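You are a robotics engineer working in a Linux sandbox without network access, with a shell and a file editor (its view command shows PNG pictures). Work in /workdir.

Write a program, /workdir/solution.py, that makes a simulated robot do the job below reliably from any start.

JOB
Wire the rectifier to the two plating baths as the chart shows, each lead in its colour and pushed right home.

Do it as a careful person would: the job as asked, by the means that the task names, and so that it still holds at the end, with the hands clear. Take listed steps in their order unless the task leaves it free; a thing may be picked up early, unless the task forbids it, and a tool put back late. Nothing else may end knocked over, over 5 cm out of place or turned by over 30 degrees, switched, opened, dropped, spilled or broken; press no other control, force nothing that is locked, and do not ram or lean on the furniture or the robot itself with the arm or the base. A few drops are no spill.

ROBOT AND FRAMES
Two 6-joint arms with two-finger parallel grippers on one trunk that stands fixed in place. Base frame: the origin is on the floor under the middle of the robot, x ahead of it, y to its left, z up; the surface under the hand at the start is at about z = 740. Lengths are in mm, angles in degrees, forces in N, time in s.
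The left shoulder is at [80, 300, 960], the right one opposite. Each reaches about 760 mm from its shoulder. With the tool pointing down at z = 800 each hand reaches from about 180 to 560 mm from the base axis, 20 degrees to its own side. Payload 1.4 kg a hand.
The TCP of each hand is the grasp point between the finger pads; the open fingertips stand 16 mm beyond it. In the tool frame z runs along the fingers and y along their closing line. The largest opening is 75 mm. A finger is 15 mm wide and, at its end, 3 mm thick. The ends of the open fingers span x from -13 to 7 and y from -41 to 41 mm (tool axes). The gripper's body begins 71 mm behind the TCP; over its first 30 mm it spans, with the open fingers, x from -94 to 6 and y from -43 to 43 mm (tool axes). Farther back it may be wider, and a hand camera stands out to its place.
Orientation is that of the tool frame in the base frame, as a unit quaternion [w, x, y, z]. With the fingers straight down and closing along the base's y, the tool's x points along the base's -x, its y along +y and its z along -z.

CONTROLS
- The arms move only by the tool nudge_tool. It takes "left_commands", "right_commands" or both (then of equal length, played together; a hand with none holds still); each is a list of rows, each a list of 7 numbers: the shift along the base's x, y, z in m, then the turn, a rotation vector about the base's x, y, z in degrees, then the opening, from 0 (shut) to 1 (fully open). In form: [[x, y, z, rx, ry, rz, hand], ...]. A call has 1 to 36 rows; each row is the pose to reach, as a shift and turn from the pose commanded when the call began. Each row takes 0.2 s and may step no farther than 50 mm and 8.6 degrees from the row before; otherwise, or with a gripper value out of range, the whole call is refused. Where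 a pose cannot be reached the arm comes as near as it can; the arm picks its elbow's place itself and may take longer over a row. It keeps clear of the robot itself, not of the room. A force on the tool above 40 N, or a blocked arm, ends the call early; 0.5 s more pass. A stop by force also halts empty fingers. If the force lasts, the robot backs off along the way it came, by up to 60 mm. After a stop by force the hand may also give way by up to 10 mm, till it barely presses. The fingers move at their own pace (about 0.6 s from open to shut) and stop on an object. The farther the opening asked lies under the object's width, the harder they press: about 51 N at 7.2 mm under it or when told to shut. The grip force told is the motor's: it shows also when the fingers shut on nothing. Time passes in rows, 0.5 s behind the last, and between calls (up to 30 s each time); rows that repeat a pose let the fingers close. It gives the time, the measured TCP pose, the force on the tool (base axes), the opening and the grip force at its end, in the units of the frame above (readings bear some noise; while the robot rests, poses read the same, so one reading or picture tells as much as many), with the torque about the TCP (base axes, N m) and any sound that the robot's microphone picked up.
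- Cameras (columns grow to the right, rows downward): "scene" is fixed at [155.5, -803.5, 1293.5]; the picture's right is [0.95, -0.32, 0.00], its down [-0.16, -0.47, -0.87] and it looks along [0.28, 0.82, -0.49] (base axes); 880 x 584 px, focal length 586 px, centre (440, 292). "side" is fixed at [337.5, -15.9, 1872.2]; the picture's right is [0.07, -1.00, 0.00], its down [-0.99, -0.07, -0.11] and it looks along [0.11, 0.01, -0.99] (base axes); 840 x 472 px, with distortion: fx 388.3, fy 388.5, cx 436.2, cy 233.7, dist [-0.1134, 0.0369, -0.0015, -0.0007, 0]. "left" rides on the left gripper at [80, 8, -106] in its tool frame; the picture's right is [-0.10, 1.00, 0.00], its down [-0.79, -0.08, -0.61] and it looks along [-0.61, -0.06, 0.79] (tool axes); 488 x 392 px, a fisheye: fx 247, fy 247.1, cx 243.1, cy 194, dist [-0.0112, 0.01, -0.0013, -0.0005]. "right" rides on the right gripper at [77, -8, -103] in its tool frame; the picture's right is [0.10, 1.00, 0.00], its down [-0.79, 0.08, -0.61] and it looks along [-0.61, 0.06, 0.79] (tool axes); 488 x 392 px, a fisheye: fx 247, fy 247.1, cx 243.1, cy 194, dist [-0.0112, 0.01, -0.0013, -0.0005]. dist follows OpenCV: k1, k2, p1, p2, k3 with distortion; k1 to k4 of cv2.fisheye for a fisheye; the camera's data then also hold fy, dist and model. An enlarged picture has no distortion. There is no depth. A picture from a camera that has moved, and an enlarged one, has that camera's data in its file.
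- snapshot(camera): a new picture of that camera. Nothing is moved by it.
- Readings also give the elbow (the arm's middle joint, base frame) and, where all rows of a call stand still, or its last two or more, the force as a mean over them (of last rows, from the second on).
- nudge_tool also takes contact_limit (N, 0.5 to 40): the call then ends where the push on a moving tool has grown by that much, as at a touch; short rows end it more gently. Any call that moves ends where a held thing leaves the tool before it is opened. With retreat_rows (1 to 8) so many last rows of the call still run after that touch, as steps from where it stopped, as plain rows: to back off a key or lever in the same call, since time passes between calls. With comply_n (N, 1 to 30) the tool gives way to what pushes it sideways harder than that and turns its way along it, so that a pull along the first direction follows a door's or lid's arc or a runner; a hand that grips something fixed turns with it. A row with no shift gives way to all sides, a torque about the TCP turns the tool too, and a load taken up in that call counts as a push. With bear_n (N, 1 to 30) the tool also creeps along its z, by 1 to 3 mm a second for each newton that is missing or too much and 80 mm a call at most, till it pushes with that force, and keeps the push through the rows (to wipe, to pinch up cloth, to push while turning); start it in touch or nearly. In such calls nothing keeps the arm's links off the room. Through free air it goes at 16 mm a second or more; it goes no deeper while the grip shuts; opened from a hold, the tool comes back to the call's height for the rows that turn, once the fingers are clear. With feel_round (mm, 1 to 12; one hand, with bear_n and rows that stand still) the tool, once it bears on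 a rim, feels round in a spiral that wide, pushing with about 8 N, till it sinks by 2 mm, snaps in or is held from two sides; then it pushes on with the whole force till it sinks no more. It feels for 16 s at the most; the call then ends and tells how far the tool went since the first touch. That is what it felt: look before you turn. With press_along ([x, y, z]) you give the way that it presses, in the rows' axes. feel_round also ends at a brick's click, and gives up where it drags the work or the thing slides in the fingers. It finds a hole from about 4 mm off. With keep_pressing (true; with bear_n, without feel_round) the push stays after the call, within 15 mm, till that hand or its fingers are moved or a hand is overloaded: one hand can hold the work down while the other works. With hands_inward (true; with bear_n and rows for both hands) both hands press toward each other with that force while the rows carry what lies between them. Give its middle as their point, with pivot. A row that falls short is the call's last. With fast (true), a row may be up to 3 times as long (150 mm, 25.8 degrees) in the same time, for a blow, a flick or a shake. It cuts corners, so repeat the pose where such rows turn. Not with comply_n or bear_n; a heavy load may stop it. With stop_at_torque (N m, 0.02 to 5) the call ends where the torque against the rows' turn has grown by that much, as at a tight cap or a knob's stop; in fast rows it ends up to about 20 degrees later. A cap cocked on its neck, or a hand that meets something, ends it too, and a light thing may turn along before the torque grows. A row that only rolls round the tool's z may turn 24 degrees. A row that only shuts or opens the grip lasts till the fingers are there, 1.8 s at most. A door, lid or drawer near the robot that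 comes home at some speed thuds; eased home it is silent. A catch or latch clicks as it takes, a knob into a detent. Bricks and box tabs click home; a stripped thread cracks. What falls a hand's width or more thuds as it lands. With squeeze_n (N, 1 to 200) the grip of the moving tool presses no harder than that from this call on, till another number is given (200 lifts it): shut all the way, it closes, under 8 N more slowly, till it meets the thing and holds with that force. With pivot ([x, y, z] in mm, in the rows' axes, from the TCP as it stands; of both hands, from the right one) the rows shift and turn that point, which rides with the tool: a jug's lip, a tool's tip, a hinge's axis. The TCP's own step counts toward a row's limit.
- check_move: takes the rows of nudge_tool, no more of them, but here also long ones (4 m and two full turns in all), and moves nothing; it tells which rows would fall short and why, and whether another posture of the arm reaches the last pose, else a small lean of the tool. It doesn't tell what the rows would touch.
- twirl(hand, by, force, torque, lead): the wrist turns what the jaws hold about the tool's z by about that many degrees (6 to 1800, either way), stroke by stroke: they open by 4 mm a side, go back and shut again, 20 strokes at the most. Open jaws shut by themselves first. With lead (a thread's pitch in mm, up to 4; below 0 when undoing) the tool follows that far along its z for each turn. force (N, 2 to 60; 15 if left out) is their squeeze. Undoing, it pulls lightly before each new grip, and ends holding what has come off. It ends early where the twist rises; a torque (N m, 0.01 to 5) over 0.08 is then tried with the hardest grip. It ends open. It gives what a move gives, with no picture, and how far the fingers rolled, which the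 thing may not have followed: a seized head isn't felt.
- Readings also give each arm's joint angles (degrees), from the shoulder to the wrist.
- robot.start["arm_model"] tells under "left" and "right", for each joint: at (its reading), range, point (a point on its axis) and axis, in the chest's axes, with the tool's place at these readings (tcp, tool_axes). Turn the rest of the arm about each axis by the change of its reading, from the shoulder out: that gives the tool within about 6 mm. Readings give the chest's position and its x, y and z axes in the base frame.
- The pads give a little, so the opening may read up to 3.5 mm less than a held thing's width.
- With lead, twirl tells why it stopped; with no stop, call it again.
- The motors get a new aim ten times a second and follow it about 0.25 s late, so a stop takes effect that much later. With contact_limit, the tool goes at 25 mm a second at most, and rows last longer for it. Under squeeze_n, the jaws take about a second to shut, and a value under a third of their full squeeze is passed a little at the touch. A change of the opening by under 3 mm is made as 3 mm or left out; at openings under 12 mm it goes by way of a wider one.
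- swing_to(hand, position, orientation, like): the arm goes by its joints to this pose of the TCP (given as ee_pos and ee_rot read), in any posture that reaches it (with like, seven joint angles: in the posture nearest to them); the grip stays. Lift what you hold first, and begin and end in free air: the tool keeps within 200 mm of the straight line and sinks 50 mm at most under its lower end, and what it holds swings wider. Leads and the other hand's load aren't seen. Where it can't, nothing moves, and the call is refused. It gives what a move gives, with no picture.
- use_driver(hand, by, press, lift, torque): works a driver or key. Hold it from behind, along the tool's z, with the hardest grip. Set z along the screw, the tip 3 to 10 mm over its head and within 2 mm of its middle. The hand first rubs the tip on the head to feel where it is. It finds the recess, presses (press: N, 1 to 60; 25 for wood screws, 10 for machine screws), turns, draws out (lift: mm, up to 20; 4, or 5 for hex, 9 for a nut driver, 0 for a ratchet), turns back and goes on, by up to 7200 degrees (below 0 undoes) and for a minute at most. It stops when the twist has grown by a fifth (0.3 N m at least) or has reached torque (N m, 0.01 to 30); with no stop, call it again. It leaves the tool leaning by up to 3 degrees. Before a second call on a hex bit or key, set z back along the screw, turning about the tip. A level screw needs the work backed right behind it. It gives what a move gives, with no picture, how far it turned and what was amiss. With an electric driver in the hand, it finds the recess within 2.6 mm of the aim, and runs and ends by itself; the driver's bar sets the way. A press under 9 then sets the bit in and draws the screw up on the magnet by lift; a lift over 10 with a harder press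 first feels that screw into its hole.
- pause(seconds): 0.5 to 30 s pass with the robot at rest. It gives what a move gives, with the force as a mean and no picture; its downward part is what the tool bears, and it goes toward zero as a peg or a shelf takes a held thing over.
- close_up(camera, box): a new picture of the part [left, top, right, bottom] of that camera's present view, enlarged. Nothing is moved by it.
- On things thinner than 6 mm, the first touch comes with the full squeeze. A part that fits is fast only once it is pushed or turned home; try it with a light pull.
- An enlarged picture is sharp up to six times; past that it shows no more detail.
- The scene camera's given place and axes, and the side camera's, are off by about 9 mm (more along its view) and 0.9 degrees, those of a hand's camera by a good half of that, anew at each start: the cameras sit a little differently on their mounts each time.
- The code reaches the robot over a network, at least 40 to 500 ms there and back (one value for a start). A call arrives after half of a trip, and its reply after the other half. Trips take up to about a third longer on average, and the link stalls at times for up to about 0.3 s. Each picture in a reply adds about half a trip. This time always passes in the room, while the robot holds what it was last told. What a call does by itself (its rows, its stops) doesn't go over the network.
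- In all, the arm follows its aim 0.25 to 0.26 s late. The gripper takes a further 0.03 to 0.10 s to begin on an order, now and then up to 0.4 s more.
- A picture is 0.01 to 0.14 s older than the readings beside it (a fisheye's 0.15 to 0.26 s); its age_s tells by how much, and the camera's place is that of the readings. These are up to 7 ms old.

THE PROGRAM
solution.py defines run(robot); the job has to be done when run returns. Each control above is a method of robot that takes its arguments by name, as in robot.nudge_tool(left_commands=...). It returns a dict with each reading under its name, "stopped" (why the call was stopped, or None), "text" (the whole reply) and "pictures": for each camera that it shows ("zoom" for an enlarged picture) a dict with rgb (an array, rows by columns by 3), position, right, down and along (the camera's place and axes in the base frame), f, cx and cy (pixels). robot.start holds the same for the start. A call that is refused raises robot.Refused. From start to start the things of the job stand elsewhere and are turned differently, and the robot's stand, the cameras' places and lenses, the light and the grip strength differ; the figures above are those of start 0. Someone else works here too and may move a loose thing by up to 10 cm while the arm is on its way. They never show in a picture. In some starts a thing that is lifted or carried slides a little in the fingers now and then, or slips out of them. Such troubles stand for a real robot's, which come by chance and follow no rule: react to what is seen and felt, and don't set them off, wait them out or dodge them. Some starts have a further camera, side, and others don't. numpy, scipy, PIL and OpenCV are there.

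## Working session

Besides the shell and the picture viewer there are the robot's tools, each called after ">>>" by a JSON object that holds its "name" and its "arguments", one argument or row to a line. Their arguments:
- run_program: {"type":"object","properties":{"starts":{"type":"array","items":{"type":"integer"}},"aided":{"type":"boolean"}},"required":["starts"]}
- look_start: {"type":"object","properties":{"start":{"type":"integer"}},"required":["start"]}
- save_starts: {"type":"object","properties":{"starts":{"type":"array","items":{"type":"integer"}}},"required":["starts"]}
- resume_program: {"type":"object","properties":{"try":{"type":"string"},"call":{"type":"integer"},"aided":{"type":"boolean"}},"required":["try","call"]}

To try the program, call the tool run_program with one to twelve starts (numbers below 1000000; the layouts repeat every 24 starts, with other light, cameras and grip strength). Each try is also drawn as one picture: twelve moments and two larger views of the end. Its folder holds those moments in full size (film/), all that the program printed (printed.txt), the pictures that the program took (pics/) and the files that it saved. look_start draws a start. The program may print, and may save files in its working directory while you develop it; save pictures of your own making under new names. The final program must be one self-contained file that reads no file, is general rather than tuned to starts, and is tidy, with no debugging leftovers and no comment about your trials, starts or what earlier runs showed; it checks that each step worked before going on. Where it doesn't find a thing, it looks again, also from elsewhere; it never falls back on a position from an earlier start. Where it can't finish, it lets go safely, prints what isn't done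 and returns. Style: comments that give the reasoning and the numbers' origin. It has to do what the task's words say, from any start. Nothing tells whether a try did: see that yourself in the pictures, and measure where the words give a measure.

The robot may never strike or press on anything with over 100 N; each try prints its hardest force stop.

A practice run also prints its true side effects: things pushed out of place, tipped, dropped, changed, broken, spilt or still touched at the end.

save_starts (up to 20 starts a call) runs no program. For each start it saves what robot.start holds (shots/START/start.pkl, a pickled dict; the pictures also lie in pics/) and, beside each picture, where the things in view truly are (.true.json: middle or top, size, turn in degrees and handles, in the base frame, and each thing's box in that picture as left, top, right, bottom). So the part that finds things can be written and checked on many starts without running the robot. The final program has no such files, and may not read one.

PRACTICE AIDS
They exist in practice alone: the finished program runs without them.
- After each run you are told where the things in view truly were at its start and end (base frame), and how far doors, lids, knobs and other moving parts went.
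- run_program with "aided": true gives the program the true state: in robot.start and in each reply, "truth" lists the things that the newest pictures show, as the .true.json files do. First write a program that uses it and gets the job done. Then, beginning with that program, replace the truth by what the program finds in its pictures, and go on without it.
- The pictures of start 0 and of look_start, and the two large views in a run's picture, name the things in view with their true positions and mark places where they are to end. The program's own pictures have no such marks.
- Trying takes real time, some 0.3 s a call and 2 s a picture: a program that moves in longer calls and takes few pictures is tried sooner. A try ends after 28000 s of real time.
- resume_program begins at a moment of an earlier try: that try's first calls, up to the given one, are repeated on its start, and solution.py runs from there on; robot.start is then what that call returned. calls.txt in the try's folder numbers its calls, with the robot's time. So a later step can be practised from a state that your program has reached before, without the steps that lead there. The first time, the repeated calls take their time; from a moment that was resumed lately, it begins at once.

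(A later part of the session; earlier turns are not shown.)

```bash
cd /workdir && sed -n 1,420p dev/parts/f_job.py
```

```text
# ---------------------------------------------------------------------------------------------------
# Taking hold of a plug
# ---------------------------------------------------------------------------------------------------
# The fingers' front edges slope at 45 degrees. Tilted by 37 they stand nearly upright, which keeps
# the hand off the panel, and the camera behind them still clears the bench.
TILT = 37.0
OPENING = 22.0      # 5 mm to spare on each side, yet narrow enough to get in between neighbours
HOVER = 55.0

# How the hand stands to the plug. A yaw of 180 takes it from the pin's side.
Hold = namedtuple("Hold", "tilt yaw roll")


def hold_cost(hold):
    return (hold.roll / 16) ** 2 + (wrap(2 * hold.yaw) / 20) ** 2


# Where reach or a panel forbids a square hold, the fingers come askew and right the plug as they shut.
PLUGGING_HOLDS = sorted((Hold(TILT, yaw, roll) for yaw in (0, 7, -7, 14, -14, 21, -21)
                         for roll in (0, 8, -8, 16, -16, 23, -23, 30, -30)), key=hold_cost)
SHIFTING_HOLDS = sorted((Hold(tilt, yaw + skew, roll) for tilt in (10, TILT) for yaw in (0, 180) for skew in (0, 20, -20)
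                         for roll in (0, 16, -16, 30, -30, 38, -38)), key=hold_cost)


def holding_pose(plug, hold, lift=0.0):
    """The hand's pose that holds a lying plug, fingertips 1 mm over the bench, or lift mm back from there."""
    heading, yaw, roll = np.radians([heading_of(plug.axis), hold.yaw, hold.roll])
    frame = turn([0, 0, heading]) @ turn([roll, 0, 0]) @ turn([0, 0, yaw])
    tool = frame @ attitude(0, hold.tilt)
    # The fingers' lowest corners go as far past the plug's axis as the lower one has room for.
    depth = (BODY_RADIUS - 1 - 9.5 * abs(np.sin(roll))) / np.cos(roll)
    # The pads bear about 4 mm ahead of those corners. Holding 6 mm behind the body's middle leaves
    # 14 mm of it standing out beyond the fingers.
    corner = plug.middle - 6 * plug.axis + frame @ [-4, 0, lift - depth]
    return corner - tool @ Arm.FINGERTIPS.mean(0), tool


# A plug in the fingers: its pin's tip in tool axes, and the tilt of the hand that sets the pin level.
Grip = namedtuple("Grip", "tip tilt")
USUAL_GRIP = Grip(Arm.FINGERTIPS.mean(0) + attitude(0, TILT).T @ [TIP + 10, 0, BODY_RADIUS - 1], TILT)

# One end of a lead, the socket for it, its other end if that is known, and how little this is wished for.
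Task = namedtuple("Task", "plug socket mate cost")
# How a task is taken on; if not direct, the plug is only shifted to a better place.
Plan = namedtuple("Plan", "task arm hold direct cost")


# ---------------------------------------------------------------------------------------------------
# The job
# ---------------------------------------------------------------------------------------------------
class Job:
    ROUNDS = 16         # ten plugs, and room for shifting, slips and misses
    CARRY_BEFORE, CARRY_HEIGHT = 125.0, 78.0    # of the TCP: the pin passes over the plugs that are in
    STAND_OFF = 14.0    # from there the onlooker sees the pin against the white panel, beside the disc
    GIVE = 0.22         # mm per N by which the arm bends under a push, unseen by its readings

    def __init__(self, rig):
        self.rig = rig
        self.seated = []        # the sockets whose plugs are home
        self.setbacks = []      # the places where taking a plug has failed
        self.last_seen = {}
        self.row = self.room = self.bench = None

    def run(self):
        self.row = Survey(self.rig).run()
        self.room = Room(self.rig, self.row, self.seated)
        for round_number in range(self.ROUNDS):
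            if len(self.seated) == len(SOCKETS):
                break
            try:
                self.look_over(round_number)
                self.carry_out(self.choose())
            except Trouble as trouble:
                print(f"Starting this step over: {trouble}.")
                self.let_go()

    # ---- deciding
    def look_over(self, round_number):
        """Maps the bench, from a slightly different place each time so that nothing stays hidden."""
        spread = (250, 215, 285)[round_number % 3]
        self.raise_hands(lambda arm: (self.row.place(200, spread * arm.side, 290), attitude(0, 10)))
        self.rig.rest()
        self.bench = BenchMap(self.row, [arm.look_at(self.row.place(135, left * arm.side, 0), 180)
                                         for arm in self.rig.arms for left in (spread - 115, spread + 110)])

    def seated_plug(self, name):
        return Plug(SOCKETS[name][0], self.row.socket(name) - BODY_HALF * self.row.inward, self.row.inward, 1.0)

    def tasks(self, colour):
        """What may be done next with the leads of a colour. One lead is finished before its twin is begun."""
        lines = [line[1:] for line in CHART if line[0] == colour and not set(line[1:]) <= set(self.seated)]
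        begun = [(a, b) for line in lines for a, b in (line, line[::-1]) if a in self.seated]
        plugs = self.bench.plugs(colour, 2 * len(lines) - len(begun)) if lines else []
        ends = plugs + [self.seated_plug(name) for name, _ in begun]
        leads = self.pair_up(colour, plugs, ends) if len(lines) > 1 else [ends] if len(ends) == 2 else []
        print(colour, [(p.middle[:2].round(), round(heading_of(p.axis)), round(p.score, 2)) for p in plugs])  #dbg
        if begun:
            return [Task(plug, begun[0][1], mate, -1.0) for plug, mate in leads if mate is ends[-1]]
        # The lead farther left takes the line farther left, and so do its ends, so that cords do not loop.
        lines.sort(key=lambda line: SOCKETS[line[1]][1])
        leads.sort(key=lambda lead: sum(self.row.leftward(plug.middle) for plug in lead))
        tasks = []
        for lead, line in zip(leads, lines):
            lead = sorted(lead, key=lambda plug: self.row.leftward(plug.middle))
            line = sorted(line, key=lambda name: SOCKETS[name][1])
            nearness = min(self.row.before(plug.middle) for plug in lead) / 40
            tasks += [Task(plug, name, mate, nearness) for plug, name, mate in zip(lead, line, lead[::-1])]
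        return tasks

    def pair_up(self, colour, plugs, ends):
        """Which ends of two leads of one colour belong together."""
        costs = {}
        for i, plug in enumerate(plugs):
            for j, cost in enumerate(self.bench.cord_costs(plug, ends)):
                costs.setdefault((min(i, j), max(i, j)), []).append(cost)
        costs = {pair: np.mean(both_ways) for pair, both_ways in costs.items() if pair[0] != pair[1]}
        print('   pairs', {k: round(float(v)) for k, v in costs.items()})  #dbg
        # Two plugs that were seen to be one lead, and have not stirred since, are still one.
        for pair in costs:
            if any(cdist([ends[k].middle for k in pair], lead).min(1).max() < 12 for lead in self.last_seen.get(colour, [])):
                costs[pair] = min(costs[pair], 4) - 3
        if len(ends) == 4:
            options = [[(0, k), tuple(sorted({1, 2, 3} - {k}))] for k in (1, 2, 3)]
            pairs = min(options, key=lambda option: sum(costs[pair] for pair in option))
        else:
            pairs = sorted(costs, key=costs.get)[:1]
        if min((costs[pair] for pair in pairs), default=99) > 15:
            return []
        leads = [[ends[k] for k in pair] for pair in pairs]
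        self.last_seen[colour] = [[plug.middle for plug in lead] for lead in leads]
        return leads

    def find_hold(self, arm, plug, holds):
        for hold in holds:
            poses = [holding_pose(plug, hold, lift) for lift in (0, HOVER / 2, HOVER)]
            if arm.reaches(*poses[0]) and arm.reaches(*poses[-1]) and all(
                    self.room.clearance(*pose, OPENING) > 2 for pose in poses):
                return hold
        return None

    def plugging_pose(self, hole, roll, grip, depth):
        """The hand's pose with the pin level and its tip so deep in the hole."""
        tool = attitude(self.row.heading, grip.tilt, roll)
        return hole + depth * self.row.inward - tool @ grip.tip, tool

    def plugging_roll(self, arm, name):
        """Rolling the hand about the pin, toward its own shoulder, lets it reach farther across."""
        for roll in np.array([0, -12, -24]) * arm.side:
            # Pushing takes some reach beyond the pin's length.
            if all(arm.reaches(*self.plugging_pose(self.row.socket(name), roll, USUAL_GRIP, depth)) for depth in (-80, 50)):
                return roll
        return None

    def plan(self, task):
        plans = []
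        for arm in self.rig.arms:
            roll = self.plugging_roll(arm, task.socket)
            hold = None if roll is None else self.find_hold(arm, task.plug, PLUGGING_HOLDS)
            if hold:
                stretch = distance(arm.chain.points[0], self.row.socket(task.socket)) / 200
                plans.append(Plan(task, arm, hold, True, task.cost + hold_cost(hold) + abs(roll) / 12 + stretch))
        return min(plans, key=lambda plan: plan.cost, default=None)

    def plan_shift(self, task):
        plans = [Plan(task, arm, hold, False, task.cost + hold_cost(hold) + 9) for arm in self.rig.arms
                 for hold in [self.find_hold(arm, task.plug, SHIFTING_HOLDS)] if hold]
        return min(plans, key=lambda plan: plan.cost, default=None)

    def choose(self):
        plans = [self.plan(task) or self.plan_shift(task) for colour in COLOURS for task in self.tasks(colour)]
        plans = [plan._replace(cost=plan.cost + 2 * self.setbacks_at(plan.task.plug)) for plan in plans if plan]
        if not plans:
            raise Trouble("no loose plug is in sight and in reach")
        for p in sorted(plans, key=lambda plan: plan.cost): print('   plan', p.task.plug.middle[:2].round(), p.task.socket, p.arm.hand, tuple(p.hold), p.direct, round(p.cost, 1))  #dbg
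        return min(plans, key=lambda plan: plan.cost)

    def setbacks_at(self, plug):
        return sum(distance(place, plug.middle) < 20 for place in self.setbacks)

    # ---- fetching
    def carry_out(self, plan):
        task, arm = plan.task, plan.arm
        other = self.rig.other(arm)
        self.room.move(other, *other.parking(), 75)
        hold = self.pick(arm, task.plug, plan.hold, PLUGGING_HOLDS if plan.direct else SHIFTING_HOLDS)
        if plan.direct and self.plug_in(arm, task.socket):
            self.seated.append(task.socket)
            print(f"The {task.plug.colour} plug is home in {task.socket}.")
        else:
            self.lay_down(arm, task, hold)

    def pick(self, arm, plug, hold, holds):
        # If an earlier try here failed, the fingers stay higher, above a cord that may lie alongside.
        lift = (0.0, 3.5, 1.5)[self.setbacks_at(plug) % 3]
        self.setbacks.append(plug.middle)
        arm.grip(OPENING)
        self.room.move(arm, *holding_pose(plug, hold, HOVER), OPENING)
        self.rig.rest()
        view = arm.look_at(plug.middle, 60)
        seen = plug  #dbg
        plug = find_lying_plug(view, tints(view, plug.middle), plug.colour, plug.middle, 12,
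                               heading_of(plug.axis) + np.arange(-20, 21, 10))
        print('   hover', plug.middle - seen.middle, round(wrap(heading_of(plug.axis) - heading_of(seen.axis)), 1), round(plug.score, 2)); DBG('hover', view, plug)  #dbg
        hold = self.find_hold(arm, plug, holds) if plug.score > 0.5 else None
        if not hold:
            raise Trouble(f"the {plug.colour} plug is not where it was seen")
        arm.settle(*holding_pose(plug, hold, 16), UP, 1.2)
        arm.glide(*holding_pose(plug, hold, lift), 5)
        print('   down', attitude(heading_of(plug.axis), 0).T @ (arm.pose()[0] - holding_pose(plug, hold, lift)[0]) * [-1, 1, -1], tuple(hold))  #dbg
        arm.grip(0)
        print('   shut', attitude(heading_of(plug.axis), 0).T @ (arm.pose()[0] - holding_pose(plug, hold, lift)[0]) * [-1, 1, -1], arm.width)  #dbg
        self.check_held(arm)
        # Drawing the plug back as it rises slips it out from under any cord that lies across it.
        tcp, tool = holding_pose(plug, hold, 6)
        drawn = (tcp - 30 * plug.axis - max(0.0, 30 * -plug.axis @ self.row.inward) * self.row.inward, tool)
        if not arm.reaches(*drawn) or self.room.clearance(*drawn, 12) < 2:
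            drawn = (tcp, tool)
        raised = (drawn[0] + holding_pose(plug, hold, HOVER)[0] - tcp, tool)
        arm.follow(arm.line(arm.pose(), drawn, 10) + arm.line(drawn, raised, 15))
        self.check_held(arm)
        return hold

    @staticmethod
    def check_held(arm):
        """The 12 mm body reads 11 between the pads; a sleeve reads less, a cord caught with it more."""
        if not 10.0 < arm.width < 12.3:
            raise Trouble(f"the {arm.hand} hand does not hold a plug squarely ({arm.width} mm)")

    def carry(self, arm, tcp, tool):
        """Carries a plug low over the bench to a pose, first drawing away from the panels."""
        start = arm.pose()
        out = (self.row.place(max(self.row.before(start[0]), self.CARRY_BEFORE), self.row.leftward(start[0]),
                              self.CARRY_HEIGHT), start[1])
        over = (np.r_[tcp[:2], BENCH + self.CARRY_HEIGHT], tool)
        arm.follow(arm.line(start, out, 20) + arm.line(out, over, 20))
        self.check_held(arm)

    def lay_down(self, arm, task, hold):
        """Lays the held plug on a bare spot from which it can be taken to its socket."""
        hold = Hold(hold.tilt, 180 * round(hold.yaw / 180), 0)
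        tcp, tool = arm.pose()
        heading = heading_of(-tool[:, 0]) - hold.yaw
        clutter = cv2.GaussianBlur(self.bench.sheet[..., :BRASS].max(-1), (0, 0), 12)
        spots = []
        for before, aside, swing in itertools.product(range(110, 231, 30), range(-320, 321, 40), range(-180, 180, 30)):
            plug = task.plug._replace(middle=self.row.place(before, self.row.leftward(tcp) + aside, BODY_RADIUS),
                                      axis=level(heading + swing))
            toward_mate = task.mate.middle - plug.middle
            if task.mate.middle[2] < PLUG_Z + 10 or np.linalg.norm(toward_mate) < CORD_LENGTH - 30:
                spots.append((20 * self.bench.read(clutter, plug.middle[None])[0] + abs(aside) / 150 + abs(swing) / 90
                              + unit(toward_mate) @ plug.axis, plug))
        spots = [plug for _, plug in sorted(spots, key=lambda spot: spot[0])]
        spot = None
        for plug in (plug for plug in spots if self.find_hold(arm, plug, [hold])):
            spot = spot or plug
            if any(self.plugging_roll(taker, task.socket) is not None and self.find_hold(taker, plug, PLUGGING_HOLDS[:1])
                   for taker in self.rig.arms):
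                spot = plug
                break
        if spot is None:
            raise Trouble("there is no place to lay the plug down")
        print('   lay down', spot.middle, heading_of(spot.axis))  #dbg
        self.carry(arm, *holding_pose(spot, hold))
        arm.glide(*holding_pose(spot, hold, 1.5), 10)
        arm.grip(OPENING)
        arm.glide(*holding_pose(spot, hold, HOVER))

    # ---- plugging
    def plug_in(self, arm, name):
        """True once the plug is home and let go; False with the plug still held, clear of the panel."""
        hole, roll, grip = self.row.socket(name), self.plugging_roll(arm, name), USUAL_GRIP
        gate = self.plugging_pose(hole + 20 * UP, roll, grip, 47 - self.CARRY_BEFORE)
        self.carry(arm, *gate)
        onlooker = self.post_onlooker(arm, hole)
        self.rig.rest()
        bare = self.look_on(onlooker, hole)
        for _ in range(3):
            grip = self.line_up(arm, bare, name, roll, grip)
            if grip is None:
                break
            if self.push_home(arm, hole, roll, grip):
                self.release(arm)
                DBG('home', self.look_on(onlooker, hole), self.seated_plug(name))  #dbg
                return True
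        arm.glide(*gate, 12)
        self.room.move(onlooker, *onlooker.parking(), 75)
        return False

    def look_on(self, onlooker, hole):
        return onlooker.look_at(hole - 22 * self.row.inward, 45)

    def post_onlooker(self, arm, hole):
        """Sets the other hand where its camera sees the pin from the side, over the neighbouring plugs."""
        onlooker = self.rig.other(arm)
        for away, angle in itertools.product((380, 430, 490), (55, 63, 47)):
            heading = self.row.heading - angle * onlooker.side
            tool = attitude(heading, 32)
            tcp = hole - 22 * self.row.inward + away * unit(UP / 3 - level(heading)) - tool @ (onlooker.mount[0] * [1, 0, 1])
            if onlooker.reaches(tcp, tool) and self.room.gap_between_arms(onlooker, onlooker.joints_for(tcp, tool), 75) > 45:
                self.room.move(onlooker, tcp, tool, 75)
                print('   onlooker', away, angle)  #dbg
                return onlooker
        raise Trouble(f"the {onlooker.hand} hand has no place to look on from")

    def line_up(self, arm, bare, name, roll, grip):
        """Holds the plug before its socket and measures how it sits in the fingers; None if too badly."""
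        hole, colour = self.row.socket(name), SOCKETS[name][0]
        disc, clarity = find_disc(bare, tints(bare, hole), colour, self.row, hole)
        for _ in range(3):
            arm.glide(*self.plugging_pose(hole, roll, grip, -self.STAND_OFF), 8)
            self.rig.rest()
            self.check_held(arm)
            view = self.look_on(self.rig.other(arm), hole)
            tint = tints(view, hole, 100) * newly_covered(view, bare, self.row)[..., None]
            if clarity > 0.5:
                view.place = view.place + hole - disc   # so the pin is measured against the socket itself
            tcp, tool = arm.pose()
            plane = (tool @ attitude(0, TILT).T).T[::2]     # ahead and up, midway between the pads
            plug = match_plug(view, tint, colour, tcp + tool @ USUAL_GRIP.tip - TIP * plane[0], plane, 14,
                              range(-48, 49, 6), 0.5, rear=4)
            angle = heading_of(plane @ plug.axis)
            plug = match_plug(view, tint, colour, plug.middle, plane, 1.6, angle + np.arange(-4, 4.1), 0.2, rear=4)
            seen = Grip(tool.T @ (plug.middle + TIP * plug.axis - tcp), TILT - heading_of(plane @ plug.axis))
            print('   held', attitude(0, TILT) @ (seen.tip - USUAL_GRIP.tip), round(seen.tilt, 1), round(plug.score, 2), 'disc', disc - hole, round(clarity, 2)); DBG('held', view, plug, hole)  #dbg
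            if plug.score < 0.5 or abs(seen.tilt - TILT) > 14 or self.room.clearance(
                    *self.plugging_pose(hole, roll, seen, PIN_LENGTH), 12) < 0:
                return None
            if distance(seen.tip, grip.tip) < 5:
                return seen
            grip = seen
        return None

    def push_home(self, arm, hole, roll, grip):
        """Feels for the hole, slides the pin in and presses till it snaps. True if it did."""
        axes = np.array([self.row.inward, self.row.left, UP])
        snaps = self.rig.snaps

        def tip():
            tcp, tool = arm.pose()
            return axes @ (tcp + tool @ grip.tip - hole)

        def step(depth, force, rock=0.0):
            return *self.plugging_pose(hole, roll, grip._replace(tilt=grip.tilt + rock), depth), np.dot(force, axes)

        arm.settle(*self.plugging_pose(hole, roll, grip, -3), axes[0], 0.8)
        print('   lined', tip())  #dbg
        arm.press([step(depth, [push, 0, 0]) for depth, push in ((-1.5, 0), (0, 0), (1.5, 1.5), (3, 3), (5, 4))])
        print('   touch', tip())  #dbg
        # The round tip finds the hole by itself from 1 mm off. From farther, it is led round on the
        # disc under a light push, by a sideways force that grows until it overcomes friction.
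        for sway in (0, 1.8, 2.5, 3.2, 4.0, None):
            depth = tip()[0]
            if depth > 6:
                break
            if sway is None:
                return False
            circle = [step(depth - 1, [2, *(sway * level(angle)[:2] * [1, 1.2])]) for angle in range(0, 360, 45) if sway]
            arm.press(circle + [step(depth + 1, [4, 0, 0]), step(depth + 4, [5, 0, 0])])
            print('   sway', sway, tip())  #dbg
        print('   in', arm.hand, tip())  #dbg
        hole = hole + tip()[1:] @ axes[1:]
        # The pin slides freely for 13 mm. Beyond, it jams unless it is true to a degree, so it is rocked.
        arm.press([step(d, [6, 0, 0]) for d in np.linspace(depth, 14, 4)])
        last = 6
        for push in (11, 15, 18, 20, 22, 22):
            depth = tip()[0] - self.GIVE * last
            arm.press([step(depth + 1, [push, 0, 0], rock) for rock in (1, 2, 3, 2, 1, 0, -1, -2, -3, -2, -1, 0)])
            last = push
            print('   push', push, tip() - [self.GIVE * push, 0, 0])  #dbg
            if self.rig.snaps > snaps:
                break
        arm.press([step(tip()[0] - self.GIVE * last, [0, 0, 0])])
        return self.rig.snaps > snaps

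    def release(self, arm):
        """Opens and leaves upward and back, which takes the fingers off the plug without touching its cord."""
        arm.grip(OPENING + 4)
        tcp, tool = arm.pose()
        arm.glide(tcp + tool @ attitude(0, TILT).T @ [-25, 0, 45], tool, 12)

    # ---- clearing off
    def raise_hands(self, pose_for):
        """The hand that is farther out on its own side goes first, and so makes room for the other."""
        for arm in sorted(self.rig.arms, key=lambda arm: arm.side * (arm.pose()[0] - pose_for(arm)[0])[1]):
            self.room.move(arm, *pose_for(arm), max(arm.opening, OPENING))

    def let_go(self):
        """Sets down whatever a hand still holds, and lifts the hands off the bench."""
        for arm in self.rig.arms:
            tcp, tool = arm.pose()
            if arm.opening == 0 and arm.width > 2 and tcp[2] > BENCH + 30:
                tcp = self.row.place(max(self.row.before(tcp), 110), self.row.leftward(tcp), tcp[2] - BENCH)
                arm.glide(tcp, tool, 10)
                tcp = np.r_[tcp[:2], BENCH + 23]
                arm.glide(tcp, tool, 10)
            arm.grip(max(arm.opening, OPENING + 4))
            if tcp[2] < BENCH + 70:
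                arm.glide(tcp + HOVER * unit(np.cross(tool[:, 1], np.cross(UP, tool[:, 1]))), tool)


def run(robot):
    job = Job(Rig(robot))
    try:
        job.run()
        job.raise_hands(Arm.parking)
    except Trouble as trouble:
        print(f"Stopped: {trouble}.")
    missing = [name for name in SOCKETS if name not in job.seated]
    print(f"Not done: no plug in {', '.join(missing)}." if missing else "All five leads are plugged in.")
```

```bash
cd /workdir && cat dev/parts/c_survey.py dev/parts/d_sight.py
```

```text
# ---------------------------------------------------------------------------------------------------
# The survey: finds the row of sockets and calibrates both arms on it
# ---------------------------------------------------------------------------------------------------
def whitened(rgb, size):
    """Each channel as a share of the pale ground within size pixels, which undoes light and colour cast."""
    size, rgb = int(size) | 1, rgb.astype(np.float32)
    dull = cv2.GaussianBlur(rgb.min(-1), (0, 0), 1 + size / 40) + 1
    ground = cv2.morphologyEx(dull, cv2.MORPH_CLOSE, np.ones((size, size), np.uint8))
    pale = (dull / ground) ** 8 * dull ** 2
    window = (2 * size + 1,) * 2
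    cast = cv2.blur((rgb + 1) * pale[..., None], window) / cv2.blur(dull * pale, window)[..., None]
    return rgb / (ground[..., None] * cast)


def colour_name(shares):
    red, green, blue = shares
    return "black" if red < 1.4 * blue + 0.1 else "red" if green - blue < 0.35 * (red - blue) else "yellow"


class Row:
    """Where the panels stand."""

    def __init__(self, x, y, heading):
        self.numbers = np.array([x, y, heading])
        self.middle = np.array([x, y, BENCH + SOCKET_HEIGHT])
        self.heading, self.inward, self.left = heading, level(heading), level(heading + 90)

    def socket(self, name):
        return self.middle + self.left * SOCKETS[name][1]

    def place(self, before, left, height):
        """The point so far before the panels, left of their middle and above the bench."""
        before, left, height = (np.asarray(v, float)[..., None] for v in (before, left, height))
        return self.middle - self.inward * before + self.left * left + UP * (height - SOCKET_HEIGHT)

    def before(self, points):
        return (self.middle - points) @ self.inward

    def leftward(self, points):
        return (points - self.middle) @ self.left


def find_discs(view):
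    """The colour and pixel of each clean ellipse on a pale ground."""
    zoom = 3    # for outlines finer than a pixel
    image = cv2.resize(whitened(view.rgb, 41), None, fx=zoom, fy=zoom, interpolation=cv2.INTER_CUBIC)
    # Red, yellow and black all lack blue. Opening the mask rids it of lettering.
    mask = cv2.morphologyEx(np.uint8(image[..., 2] < 0.6), cv2.MORPH_OPEN, round_kernel(3 * zoom))
    discs = []
    for outline in cv2.findContours(mask, cv2.RETR_LIST, cv2.CHAIN_APPROX_NONE)[0]:
        if not 40 < len(outline) < 500 or cv2.contourArea(outline, True) > 0:
            continue
        middle, axes, angle = cv2.fitEllipse(outline)
        spokes = outline[:, 0] - middle
        radii = np.linalg.norm(2 * spokes @ turn([0, 0, np.radians(angle)])[:2, :2] / np.maximum(axes, 1), axis=1)
        if axes[0] > 0.35 * axes[1] and radii.std() < 0.04:
            x, y = np.round(middle + 0.65 * spokes).astype(int).T
            discs.append((colour_name(np.median(image[y, x], 0)), (np.array(middle) + 0.5) / zoom - 0.5))
    return discs


def name_discs(view, discs, row):
    """Tells the sockets by their colours and spacing, though the camera's pose is still rough.

    Laid on the panels' plane and written as complex numbers, two discs taken for two sockets fix a
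    shift, turn and scale. The guess that brings the most other discs onto sockets wins.
    """
    spots = []
    for colour, pixel in discs:
        point = view.meet(pixel, row.middle, row.inward)
        spots.append((colour, complex(row.leftward(point), point[2]), pixel))
    best = {}
    for (colour_a, a, _), (colour_b, b, _) in itertools.combinations(spots, 2):
        for (kind_a, at_a), (kind_b, at_b) in itertools.permutations(SOCKETS.values(), 2):
            scale = (at_a - at_b) / (a - b)
            if (kind_a, kind_b) == (colour_a, colour_b) and 0.6 < abs(scale) < 1.6 and abs(np.angle(scale)) < 0.2:
                named = {name: pixel for colour, spot, pixel in spots for name, (kind, at) in SOCKETS.items()
                         if kind == colour and abs(at_a + (spot - a) * scale - at) < 7}
                best = max(best, named, key=len)
    return best if len(best) >= 4 else {}


def find_lumps(view, arm, row):
    """The colour and pixel of each thing on the bench that is as thick as a plug, not as a cord."""
    zoom = 2
    image = cv2.resize(whitened(view.rgb, 61), None, fx=zoom, fy=zoom, interpolation=cv2.INTER_CUBIC)
    points = view.meet(np.indices(view.rgb.shape[1::-1]).T, PLUG_Z * UP, UP)
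    mm_per_pixel = np.linalg.norm(points - view.place, axis=-1) / view.focal[0] / zoom
    usable = arm.sees(view, points) & (row.before(points) > 3) & (mm_per_pixel < 1.2)
    usable &= ndimage.minimum_filter(view.rgb.max(-1), 31, mode="constant") > 8     # not cut by the picture's rim
    mm_per_pixel, usable = (cv2.resize(np.float32(m), None, fx=zoom, fy=zoom) for m in (mm_per_pixel, usable))
    depth = cv2.distanceTransform(np.uint8(image[..., 2] < 0.6), cv2.DIST_L2, 0) * mm_per_pixel
    labels = ndimage.label(depth > 4.6)[0]      # two cords side by side are 4 mm deep, a plug 6 to 8
    lumps = []
    for label, box in enumerate(ndimage.find_objects(labels), 1):
        core = labels[box] == label
        if usable[box][core].min() > 0.5 and 25 < np.sum(mm_per_pixel[box][core] ** 2) < 220:
            middle = np.add(ndimage.center_of_mass(core), [box[0].start, box[1].start])[::-1]
            lumps.append((colour_name(np.median(image[box][core], 0)), (middle + 0.5) / zoom - 0.5))
    return lumps


def find_fingertips(arm, views):
    """The rays to the tips of the open fingers, which alone stay dark from picture to picture."""
    zoom, half = 6, 36
    steady = np.percentile([view.rgb.max(-1) for view in views], 75, axis=0).astype(np.float32)
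    mounted = View(arm.lens, *arm.mount)
    rays = []
    for tip in Arm.FINGERTIPS:
        x, y = np.round(mounted.project(tip)).astype(int) - half
        patch = cv2.resize(steady[y:y + 2 * half, x:x + 2 * half], None, fx=zoom, fy=zoom,
                           interpolation=cv2.INTER_CUBIC)
        labels = ndimage.label(patch < np.mean(np.percentile(patch, [2, 60])))[0]
        rows, columns = np.nonzero(labels == 1 + np.bincount(labels.ravel())[1:].argmax())
        apex = np.array([columns[rows < rows.min() + 2 * zoom].mean(), rows.min()])
        rays.append(mounted.bearing((apex + 0.5) / zoom - 0.5 + [x, y]))
    return np.array(rays)


class Survey:
    """Pictures from many postures, and the arms' errors and the row's place that explain them all.

    The sockets give scale and direction, but lie on one line; the plugs, all at one height, fix the
    turn about that line. The fingertips tie each camera to its hand.
    """

    # Poses (x, y toward the arm's own side, z, heading, tilt, roll) from which to seek the row. They
    # are well above the units, wherever these stand.
    SEEKING = ((300, 130, 950, 0, 18, 0), (300, 20, 980, 0, 15, 0), (260, 250, 960, -15, 22, 0))
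    # Poses like those of picking and plugging, with x counted from the panels.
    WORKING = ((-160, 330, 850, -45, 30, 0), (-140, 280, 825, 0, 37, 18), (-150, 280, 835, 62, 35, 0),
               (-160, 110, 850, 35, 32, 0), (-150, 60, 870, 0, 35, 0), (-140, -10, 825, 0, 37, -20),
               (-170, 0, 835, -72, 35, 0), (-200, 230, 1030, 0, 10, 0))
    NOISE = 0.4 / 247   # of a ray: 0.4 pixels

    Shot = namedtuple("Shot", "arm posture view discs marks")

    def __init__(self, rig):
        self.rig, self.shots, self.fingertips = rig, [], {}
        self.row = Row(550.0, 0.0, 0.0)     # a first guess for the fit: ahead, at the edge of reach
        self.plugs = np.zeros((0, 2))

    def run(self):
        for arm in self.rig.arms:
            arm.swing(*arm.parking())
        for arm in self.rig.arms:
            if not any(self.shoot(arm, *pose) for pose in self.SEEKING):
                raise Trouble(f"the {arm.hand} camera does not find the sockets")
            self.fit(10)
            for x, *pose in self.WORKING:
                self.shoot(arm, self.row.middle[0] + x, *pose)
            self.fingertips[arm] = find_fingertips(arm, [shot.view for shot in self.shots if shot.arm is arm])
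            arm.travel(*arm.parking())
        self.solve()
        return self.row

    def shoot(self, arm, x, y, z, heading, tilt, roll):
        tcp, tool = np.array([x, y * arm.side, z], float), attitude(heading * arm.side, tilt, roll * arm.side)
        if arm.chain.margin(tcp, tool) < 2:
            return False
        arm.travel(tcp, tool, 75)
        self.rig.rest()
        view = arm.snapshot()
        discs = find_discs(view)
        self.shots.append(self.Shot(arm, arm.posture, view, discs, name_discs(view, discs, self.row)))
        return bool(self.shots[-1].marks)

    def solve(self):
        self.fit(10)
        for gate in (10, 3):
            self.mark_sockets(gate)
            self.fit(gate)
        self.mark_plugs()
        self.fit(8)
        misses = self.fit(2)
        if np.median(misses) > 2.5:
            raise Trouble("the pictures of the sockets do not agree with each other")

    def mark_sockets(self, gate):
        for shot in self.shots:
            shot.marks.clear()
            shot.marks.update({name: pixel for colour, pixel in shot.discs for name in SOCKETS
                               if SOCKETS[name][0] == colour
                               and distance(shot.view.project(self.row.socket(name)), pixel) < gate})

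    def mark_plugs(self):
        """Groups the lumps of all pictures by place; steep views, which place them best, come first."""
        lumps = [(shot, colour, pixel, shot.view.meet(pixel, PLUG_Z * UP, UP))
                 for shot in self.shots for colour, pixel in find_lumps(shot.view, shot.arm, self.row)]
        lumps.sort(key=lambda lump: unit(lump[3] - lump[0].view.place)[2])
        plugs = []
        while lumps:
            _, kind, _, place = lumps[0]
            same = [colour == kind and np.linalg.norm(np.cross(place - point, unit(point - shot.view.place))) < 12
                    for shot, colour, _, point in lumps]
            if sum(same) >= 3:
                for shot, _, pixel, _ in itertools.compress(lumps, same):
                    shot.marks[len(plugs)] = pixel
                plugs.append(place[:2])
            lumps = [lump for lump, taken in zip(lumps, same) if not taken]
        self.plugs = np.reshape(plugs, (-1, 2))

    def fit(self, tolerance):
        """Least squares in which misses beyond tolerance (in units of noise) count less and less."""
        left, right = self.rig.arms
        shots = [shot for shot in self.shots if shot.marks]
        rays = [shot.view.bearing(list(shot.marks.values())) for shot in shots]
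        cameras = {}

        def adopt(numbers):
            left.errors, right.errors, row, plugs = np.split(numbers, np.cumsum([len(Arm.SPREAD)] * 2 + [3]))
            self.row, self.plugs = Row(*row), plugs.reshape(-1, 2)

        def misses():
            for index, (shot, seen) in enumerate(zip(shots, rays)):
                key = index, shot.arm.errors.tobytes()
                if key not in cameras:
                    cameras[key] = shot.arm.camera(shot.posture)
                place, axes = cameras[key]
                points = [self.row.socket(m) if m in SOCKETS else [*self.plugs[m], PLUG_Z] for m in shot.marks]
                # The middle of a plug's outline is only good to about 1 mm.
                noise = [[self.NOISE if m in SOCKETS else self.NOISE + 1 / distance(point, place)]
                         for m, point in zip(shot.marks, points)]
                yield (unit(points - place) @ axes - seen) / noise
            for arm, seen in self.fingertips.items():
                place, axes = arm.camera_mount()
                yield (unit(Arm.FINGERTIPS - place) @ axes - seen) / self.NOISE

        def residuals(numbers):
            adopt(numbers)
            miss = np.vstack(list(misses()))
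            size = np.sum(miss ** 2, 1, keepdims=True) / tolerance ** 2 + 1e-12
            return np.r_[(miss * np.sqrt(np.log1p(size) / size)).ravel(), left.errors, right.errors,
                         self.row.heading / 5]

        start = np.r_[left.errors, right.errors, self.row.numbers, self.plugs.ravel()]
        adopt(least_squares(residuals, start, x_scale="jac", ftol=1e-4, max_nfev=25).x)
        for shot in self.shots:
            shot.view.place, shot.view.axes = shot.arm.camera(shot.posture)
        return np.linalg.norm(np.vstack(list(misses())), axis=1)
# ---------------------------------------------------------------------------------------------------
# Finding plugs and following cords
# ---------------------------------------------------------------------------------------------------
# The middle of a plug's body, the way its pin points, and how well the picture bears that out (0 to 1).
Plug = namedtuple("Plug", "colour middle axis score")

BRASS = len(COLOURS)


def tints(view, point, span=40):
    """How red, black, yellow and brassy each pixel is, from 0 to 1, for things about as far off as point.

    As shares of the ground's red, green and blue, red is (1.06, 0.39, 0.38), black (0.38, 0.37, 0.39),
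    yellow (1.08, 1.03, 0.33) and brass about (0.94, 0.81, 0.48). Shadows stay above 0.6. The ground is
    sought within span mm.
    """
    red, green, blue = cv2.split(whitened(view.rgb, span * view.focal[0] / distance(point, view.place)))
    return cv2.merge([ramp(red - green - np.abs(green - blue), 0.12, 0.48), ramp(np.maximum(red, green), 0.70, 0.45),
                      ramp(green - blue, 0.15, 0.5), ramp((green - blue) / (green + blue + 0.1), 0.03, 0.13)])


def newly_covered(view, earlier, row):
    """How surely each pixel shows a thing that an earlier view from there lacks, and not just a shadow."""
    points = view.meet(np.indices(view.rgb.shape[1::-1]).T, row.middle, row.inward)
    now, then = (np.log(cv2.GaussianBlur(v.sample(points), (0, 0), 1.2) + 12) for v in (view, earlier))
    change = now - then - np.median(now - then, (0, 1))
    return ramp(np.max([np.ptp(change, axis=-1), change.max(-1), -change.min(-1) - 0.25], 0), 0.06, 0.2)


def plug_stencils(colour, axis, plane, ray, step, rear):
    """What a plug's plastic and its pin cover of a plane when seen along a ray, as matched filters.

    The plug lies in the plane, and only its part ahead of rear is drawn. Each stencil is positive
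    inside the outline and negative just outside, and a perfect match sums to 1.
    """
    normal = np.cross(*plane)
    frame = np.array([axis, np.cross(normal, axis), normal])
    half = int(42 / step)
    circle = np.array([level(a)[:2] for a in range(0, 360, 30)]) + 1e-6
    square = 4 * np.sign(circle) + 2 * circle      # the body's edges are rounded by 2 mm

    def outline(*sections):
        points = np.vstack([np.c_[np.full(len(ring), along), ring] for along, ring in sections]) @ frame
        flat = (points - np.outer(points @ normal / (ray @ normal), ray)) @ plane.T / step + half
        fine = np.zeros((4 * half + 2,) * 2, np.uint8)
        cv2.fillConvexPoly(fine, cv2.convexHull(np.int32(np.round((2 * flat + 0.5) * 16))), 1, shift=4)
        return cv2.resize(np.float32(fine), None, fx=0.5, fy=0.5, interpolation=cv2.INTER_AREA)

    plastic = outline((max(rear, 1 - BODY_HALF), square), (BODY_HALF - 1.5, square), (BODY_HALF, 0.75 * square))
    if rear < -BODY_HALF:
        plastic = np.maximum(plastic, outline((-BODY_HALF, 4.5 * circle), (-TAIL, 3 * circle)))
    pin = outline((BODY_HALF, PIN_RADIUS * circle), (TIP - 1.5, PIN_RADIUS * circle), (TIP - 0.2, 0.9 * circle))
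    # A yellow plug's own cord looks like a pin, but goes on where a pin ends.
    beyond = outline((TIP + 2, 3 * circle), (TIP + 9, 4 * circle)) * (colour == "yellow")
    stencils = []
    for cover, bare, blur in ((plastic, 0, 3.0), (pin * (1 - plastic), beyond * (1 - pin), 2.0)):
        stencil = cover - 0.7 * cv2.GaussianBlur(cover, (0, 0), blur / step) * (1 - plastic * (1 - cover)) - 0.5 * bare
        stencil *= (np.indices(cover.shape).T - half) @ plane @ axis * step > rear + 2
        stencils.append(stencil / np.sum(stencil * cover))
    return stencils


def match_plug(view, tint, colour, origin, plane, reach, angles, step, rear=-TAIL):
    """The best place within reach of origin, and the best of the angles, for a plug that lies in a plane."""
    spare = int(reach / step)
    half = int(42 / step) + spare
    sheet = view.sample(origin + (np.indices((2 * half + 1,) * 2).T - half) * step @ plane, tint)
    layers = [np.ascontiguousarray(sheet[..., k]) for k in (COLOURS.index(colour), BRASS)]
    found = []
    for angle in angles:
        axis = level(angle)[:2] @ plane
        plastic, pin = (cv2.matchTemplate(layer, stencil, cv2.TM_CCORR) for layer, stencil
                        in zip(layers, plug_stencils(colour, axis, plane, origin - view.place, step, rear)))
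        _, score, _, spot = cv2.minMaxLoc(0.65 * plastic + 0.35 * pin)
        found.append(Plug(colour, origin + (np.array(spot) - spare) * step @ plane, axis, score))
    return max(found, key=lambda plug: plug.score)


def find_lying_plug(view, tint, colour, near, reach, headings):
    flat = np.eye(3)[:2]
    rough = match_plug(view, tint, colour, near, flat, reach, headings, 1.0)
    if rough.score < 0.35:
        return rough
    return match_plug(view, tint, colour, rough.middle, flat, 2, heading_of(rough.axis) + np.arange(-6, 7, 1.5), 0.5)


def find_disc(view, tint, colour, row, near):
    """Where on the panel a socket's disc shows, and how clearly."""
    step, spare, half = 0.2, 25, 80
    plane = np.array([row.left, UP])
    sheet = view.sample(near + (np.indices((2 * (half + spare) + 1,) * 2).T - half - spare) * step @ plane,
                        tint[..., COLOURS.index(colour)])
    out = np.hypot(*(np.indices((2 * half + 1,) * 2) - half)) * step - DISC_RADIUS
    stencil = np.float32(-out * np.exp(-out ** 2 / 2))
    _, score, _, spot = cv2.minMaxLoc(cv2.matchTemplate(sheet, stencil / stencil[stencil > 0].sum(), cv2.TM_CCORR))
    return near + (np.array(spot) - spare) * step @ plane, score


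class BenchMap:
    """What lies before the panels, from pictures taken high above it."""

    DEPTH, BEHIND, HALF_WIDTH = 300, 60, 700    # the bench's front edge is 300 mm before the panels

    def __init__(self, row, views):
        self.row, self.views = row, views
        self.tints = [tints(view, view.meet(np.array(view.rgb.shape[1::-1]) / 2, PLUG_Z * UP, UP)) for view in views]
        self.points = row.place(*np.mgrid[-self.BEHIND:self.DEPTH, -self.HALF_WIDTH:self.HALF_WIDTH], 2)
        self.sheet = np.max([view.sample(self.points, tint) for view, tint in zip(views, self.tints)], 0)

    def read(self, layer, points):
        return ndimage.map_coordinates(layer, [self.row.before(points) + self.BEHIND,
                                               self.row.leftward(points) + self.HALF_WIDTH], order=1, mode="nearest")

    def plugs(self, colour, count):
        """The best plugs of a colour that lie on the bench, count at the most."""
        bulk = cv2.GaussianBlur(self.sheet[..., COLOURS.index(colour)], (0, 0), 5)
        bulk *= self.row.before(self.points) > np.where(np.abs(self.row.leftward(self.points)) < 415, 3, -40)
        found = []
        for _ in range(count + 8):
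            _, peak, _, (x, y) = cv2.minMaxLoc(bulk)
            if peak < 0.5:      # a single cord reaches 0.4, a plug 0.8
                break
            cv2.circle(bulk, (x, y), 14, 0, -1)
            near = np.r_[self.points[y, x, :2], PLUG_Z]
            for view, tint in zip(self.views, self.tints):
                if view.shows([near + 40 * level(heading) for heading in range(0, 360, 90)]):
                    found.append(find_lying_plug(view, tint, colour, near, 14, range(0, 360, 10)))
        plugs = []
        for plug in sorted(found, key=lambda plug: -plug.score):
            known = any(abs((plug.middle - other.middle) @ other.axis) < 30
                        and abs(np.cross(plug.middle - other.middle, other.axis)[2]) < 10 for other in plugs)
            if plug.score > 0.58 and not known and unit_clearance(self.row, plug.middle + TIP * plug.axis) > -6:
                plugs.append(plug)
        return plugs[:count]

    def cord_costs(self, plug, ends):
        """For each of the other ends, how badly the best cord from this plug to it fits the pictures.

        A beam search walks from the plug's tail in steps of 5 mm. It pays for leaving the colour and
        for bending, which keeps it straight on at crossings, and at last for a wrong length.
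        """
        stride, beam = 5.0, 1200
        own = cv2.GaussianBlur(self.sheet[..., COLOURS.index(plug.colour)], (0, 0), 1)
        hidden = self.sheet[..., :BRASS].max(-1)
        stray = ramp(own, 0.8, 0.2) * (1.5 - 1.2 * hidden)     # it may run on under another cord
        bends = np.radians([0, -5, 5, -11, 11, -20, 20])
        spots, ways, costs = np.array([plug.middle - TAIL * plug.axis]), np.radians([heading_of(-plug.axis)]), np.zeros(1)
        goals = [self._goal(end) for end in ends]
        best = np.full(len(ends), 40.0)
        for walked in np.arange(stride, CORD_LENGTH + 60, stride):
            ways = (ways[:, None] + bends).ravel()
            steps = np.c_[np.cos(ways), np.sin(ways), 0 * ways]
            spots = np.repeat(spots, len(bends), 0) + stride * steps
            costs = (costs[:, None] + (bends / 0.35) ** 2).ravel() + self.read(stray, spots)
            order = np.argsort(costs)
            cells = np.round(np.c_[spots[order, :2] / 2, ways[order] / 0.15]) @ [1e7, 1e3, 1]
            keep = order[np.sort(np.unique(cells, return_index=True)[1])[:beam]]
            spots, ways, costs, steps = spots[keep], ways[keep], costs[keep], steps[keep]
            for k, (end, (goal, slack)) in enumerate(zip(ends, goals)):
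                misfit = np.sum((spots - goal)[:, :2] ** 2, 1) / 36 + 8 * (1 - steps @ end.axis)
                best[k] = min(best[k], np.min(costs + misfit) + ((walked - CORD_LENGTH) / slack) ** 2)
        return best

    def _goal(self, plug):
        """Where a plug's tail shows on the map, and how far the cord's length may seem off up to there."""
        tail = plug.middle - TAIL * plug.axis
        if tail[2] < PLUG_Z + 10:
            return tail, 8.0
        view = min(self.views, key=lambda view: distance(view.place, tail))
        return view.place + (tail - view.place) * (view.place[2] - BENCH) / (view.place[2] - tail[2]), 30.0
```

```bash
cd /workdir && cat dev/probes.py dev/build.py dev/chk.py dev/s dev/tr.py dev/x1.py; ls runs | tail -20; ls runs/019_start1
```

```text
import core,cv2,numpy as np,pickle,os
def install(L):
    os.makedirs('d',exist_ok=True)
    def DBG(tag,view,plug,pt=None):
        im=view.rgb[...,::-1].copy();dot=lambda P,c:cv2.circle(im,tuple(np.clip(view.project(P),-999,999).round().astype(int)),2,c,-1)
        if plug is not None:
            for t in(-15,15,33): dot(plug.middle+t*plug.axis,(0,255,0))
        if pt is not None: dot(pt,(255,255,0))
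        cv2.imwrite(f'd/{L.n:04d}_{tag}.jpg',im[::-1,::-1])
    core.DBG=DBG
    init=core.BenchMap.__init__
    def f(s,row,views):
        init(s,row,views);b,l=np.mgrid[-60:320,620:-620:-1];P=row.place(b,l,4);best=np.full(b.shape,1e9);mos=np.zeros((*b.shape,3))
        for v in views:
            d=np.where(v.sample(P,np.ones(v.rgb.shape[:2]))>0.99,np.linalg.norm(P-v.place,axis=-1),1e9);m=d<best;best[m]=d[m];mos[m]=v.sample(P)[m]
        cv2.imwrite(f'd/{L.n:04d}_map.jpg',mos[...,::-1]);pickle.dump((row.numbers,views),open(f'd/{L.n:04d}_map.pkl','wb'))
    core.BenchMap.__init__=f
    keep_states(L,'state.pkl')
def keep_states(L,path):
    f=open(path,'wb');jobs=[];ji=core.Job.__init__;call=core.Rig.call
    def init(s,rig): ji(s,rig);jobs.append(s)
    def c(s,control,**k):
        if jobs and jobs[-1].row is not None:
            j=jobs[-1];pickle.dump((L.n,[(a.errors,a.command,a.opening,tuple(a.posture)) for a in s.arms],j.row.numbers,list(j.seated)),f);f.flush()
        return call(s,control,**k)
    core.Job.__init__=init;core.Rig.call=c
def restore(L,run,n):
    """the job as it stood after call n of a run"""
    import harness
    run='/workdir/runs/'+run;now=L.start;L.start=next(harness.load(run))[2];rig=core.Rig(L);job=core.Job(rig)
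    with open(run+'/state.pkl','rb') as f:
        while True:
            m,arms,row,seated=pickle.load(f)
            if m==n: break
    for a,(e,c,o,p) in zip(rig.arms,arms): a.errors,a.command,a.opening,a.posture=e,c,o,core.Posture(*p)
    job.row=core.Row(*row);job.seated+=seated;job.room=core.Room(rig,job.row,job.seated);rig.rest()
    return job
import sys,glob
src='\n\n'.join(open(f).read() for f in sorted(glob.glob('/workdir/dev/parts/*.py')))
open('/workdir/dev/core.py','w').write(src)
if len(sys.argv)>1 and sys.argv[1]=='final': open('/workdir/solution.py','w').write(''.join(l for l in src.splitlines(True) if '#dbg' not in l))
elif len(sys.argv)>1:
    entry=sys.argv[2] if len(sys.argv)>2 else 'core'
    open('/workdir/solution.py','w').write(f"import sys; sys.path.insert(0,'/workdir/dev')\nimport harness, {entry}\ndef run(robot): harness.run(robot, {entry}.run)\n")
"""summary of runs: rounds, troubles, forces"""
import sys,re,glob
for d in sorted(sum((glob.glob(f'/workdir/runs/{a}*') for a in sys.argv[1:]),[]),key=lambda d:(d.split('_')[0],int(d.split('start')[1]))):
    t=open(d+'/out.txt').read();L=t.split('\n')
    F=[re.search(r'push (\d+)',L[i+1]).group(1) for i,l in enumerate(L) if 'heard: snap' in l and 'push' in L[i+1]]
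    print(d.split('/')[-1],'home',t.count('is home in'),'laid',t.count('lay down'),'lined',t.count('lined'),'sways',len(re.findall(r'sway [1-9]',t)),'F',' '.join(F),'|',L[-2])
    for l in L:
        if re.search('Starting|Stopped|Not done|Error|REFUSED|NOTE',l) or('>' in l and 'heard: snap' not in l): print('    ',l[:200])
#!/bin/bash
# dev/s RUN START from to
awk -v a=$3 -v b=$4 '$1>=a&&$1<=b' /workdir/runs/$1_start$2/out.txt | awk '/ plan /{if(p)next;p=1} !/ plan /{p=0} 1' | grep -v "pairs\|array" | cut -c1-${5:-130}; echo
"""when the truth of plugs at socket height changes"""
import sys;sys.path.insert(0,'/workdir/dev')
from harness import *
last=None
for n,(name,k,r) in enumerate(load('/workdir/runs/'+sys.argv[1])):
    if isinstance(r,dict) and r.get('truth') and int(sys.argv[2])<=n<=int(sys.argv[3]):
        P=sorted([tuple(t['middle']) for t in r['truth'] if 'plug' in t['name'] and t['middle'][2]>770],key=lambda p:p[1])
        if P!=last: print(n,name,P);last=P
from core import *
import probes
def press(self,steps):
    commands=[self.command];last=getattr(self,'lastq',None);last=self.posture.q if last is None else last;drag=getattr(self,'drag',np.zeros(6))
    for tcp,tool,force in steps:
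        q=self.joints_for(tcp,tool);q[0]+=self.posture.play*self.PLAY
        step=q-last;last=q
        drag=drag+ramp(np.abs(step),0,np.radians(0.15))*(np.sign(step)*self.FRICTION-drag)
        commands+=self._rows_between(commands[-1],q+drag+self.DROOP+1.06*force@self.chain.jacobian(q)[:3]/self.STIFFNESS,25)
    self.lastq,self.drag=last,drag
    return self.send(commands[1:])
def run(L):
    job=probes.restore(L,'012_start4',135);arm=job.rig.arms[1];row=job.row;hole=row.socket('gold probe');inw=row.inward
    grip=Grip(USUAL_GRIP.tip+attitude(0,TILT).T@[0,0.9,-1.0],37);F=np.array([inw,row.left,UP]);texts=[];call=job.rig.call
    def c(n,**k): r=call(n,**k);texts.append(r);return r
    job.rig.call=c
    def rel(P): return F@(P[0]+P[1]@grip.tip-hole)
    ang=[0]
    def push(c,steps):
        S=[]
        for s in steps:
            s=np.r_[s,0,0,0][:5];m=hole+np.r_[0,c]@F;p,T=job.plugging_pose(m,0,grip,s[0]);R=turn(np.radians(s[2])*row.left);m=m+s[0]/2*inw
            S.append((m+R@(p-m),R@T,s[[1,3,4]]@F))
        press(arm,S);ang[0]=np.degrees(turn_vector(arm.pose()[1]@T.T));return rel(arm.pose())
    circ=np.radians(np.arange(45,361,45))
    for (dy,dz),dt in(((0,0),0),((0,0),3),((0,0),-3),((0,0),0),((2.5,0),0)):
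        aim=hole+dy*row.left+dz*UP;grip=grip._replace(tilt=grip.tilt+dt);arm.lastq=None
        arm.glide(*job.plugging_pose(aim,0,grip,-10),8);arm.settle(*job.plugging_pose(aim,0,grip,-3),inw,1.0);print('offset',dy,dz,'tilt err',dt,'lined',rel(arm.pose()))
        t=push([dy,dz],[(-1.5,0),(0,0),(1.5,1.5),(3,3),(5,4)]);print('  touch',t,ang[0])
        for s in(0,2,3,4,5):
            if t[0]>5: break
            t=push([dy,dz],[(t[0]-1,2,0,s*np.cos(a),1.2*s*np.sin(a)) for a in circ if s]+[(t[0]+1,4),(t[0]+3,5)]);print('  sway',s,t,ang[0])
        if t[0]>5:
            c0=t[1:];t=push(c0,[(d,6) for d in np.linspace(t[0],14,5)]);d=t[0]-1.3;print('  slide',t)
            for f in(6,9,11,13,15,17,19,21,22):
                t=push(c0,[(d+1,f,k) for k in(-1,-2,-3,-2,-1,0,1,2,3,2,1,0)]);d=t[0]-.22*f;print('  F',f,t,round(d,1),ang[0],texts[-1]['right_wrist_force'])
                if 'snap' in texts[-1]['text']: break
            push(c0,[(d-1,0)])
            for f in range(-4,-24,-3):
                t=push(c0,[(d-1,f,k) for k in(-1,-2,-1,0,1,2,1,0)]);d=t[0]-.22*f;print('  pull',f,t)
                if d<13: break
            push(c0,[(k,-3) for k in np.linspace(d,0,6)]+[(-2,0)])
        arm.glide(*job.plugging_pose(aim,0,grip,-14),5);print('  out',rel(arm.pose()))
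        g,_=job.line_up(arm,job.rig.arms[0],'gold probe',0,grip);grip=Grip(g.tip+[0,.9,0],g.tilt)
011_start20
011_start21
011_start22
011_start23
012_start17
012_start4
013_start4
014_start4
015_start4
016_start4
017_start4
018_start4
019_start1
019_start15
019_start16
019_start17
019_start2
019_start4
019_start5
019_start6
calls.txt
core_used.txt
d
film
film.png
log.pkl
out.txt
pics
printed.txt
solution.py
state.pkl
```

```bash
cd /workdir && python3 dev/tr.py 019_start1 225 245; dev/s 019 1 226 246 200
```

```text
 228    lined [-2.93 -0.74  0.13]
 229    touch [ 8.21  1.86 -0.11]
 229    in left [ 8.21  1.86 -0.11]
 231    push 11 [15.63  0.64  2.04]
 232    > heard: snap
 232    push 15 [16.7   1.11  2.59]
 236 The black plug is home in A-.
 243    plan [ 353. -240.] gold anode right (37.0, 7, 0) True 6.2
Traceback (most recent call last):
  File "/workdir/dev/tr.py", line 7, in <module>
    P=sorted([tuple(t['middle']) for t in r['truth'] if 'plug' in t['name'] and t['middle'][2]>770],key=lambda p:p[1])
                                                                                ~^^^^^^^^^^
KeyError: 'middle'
```

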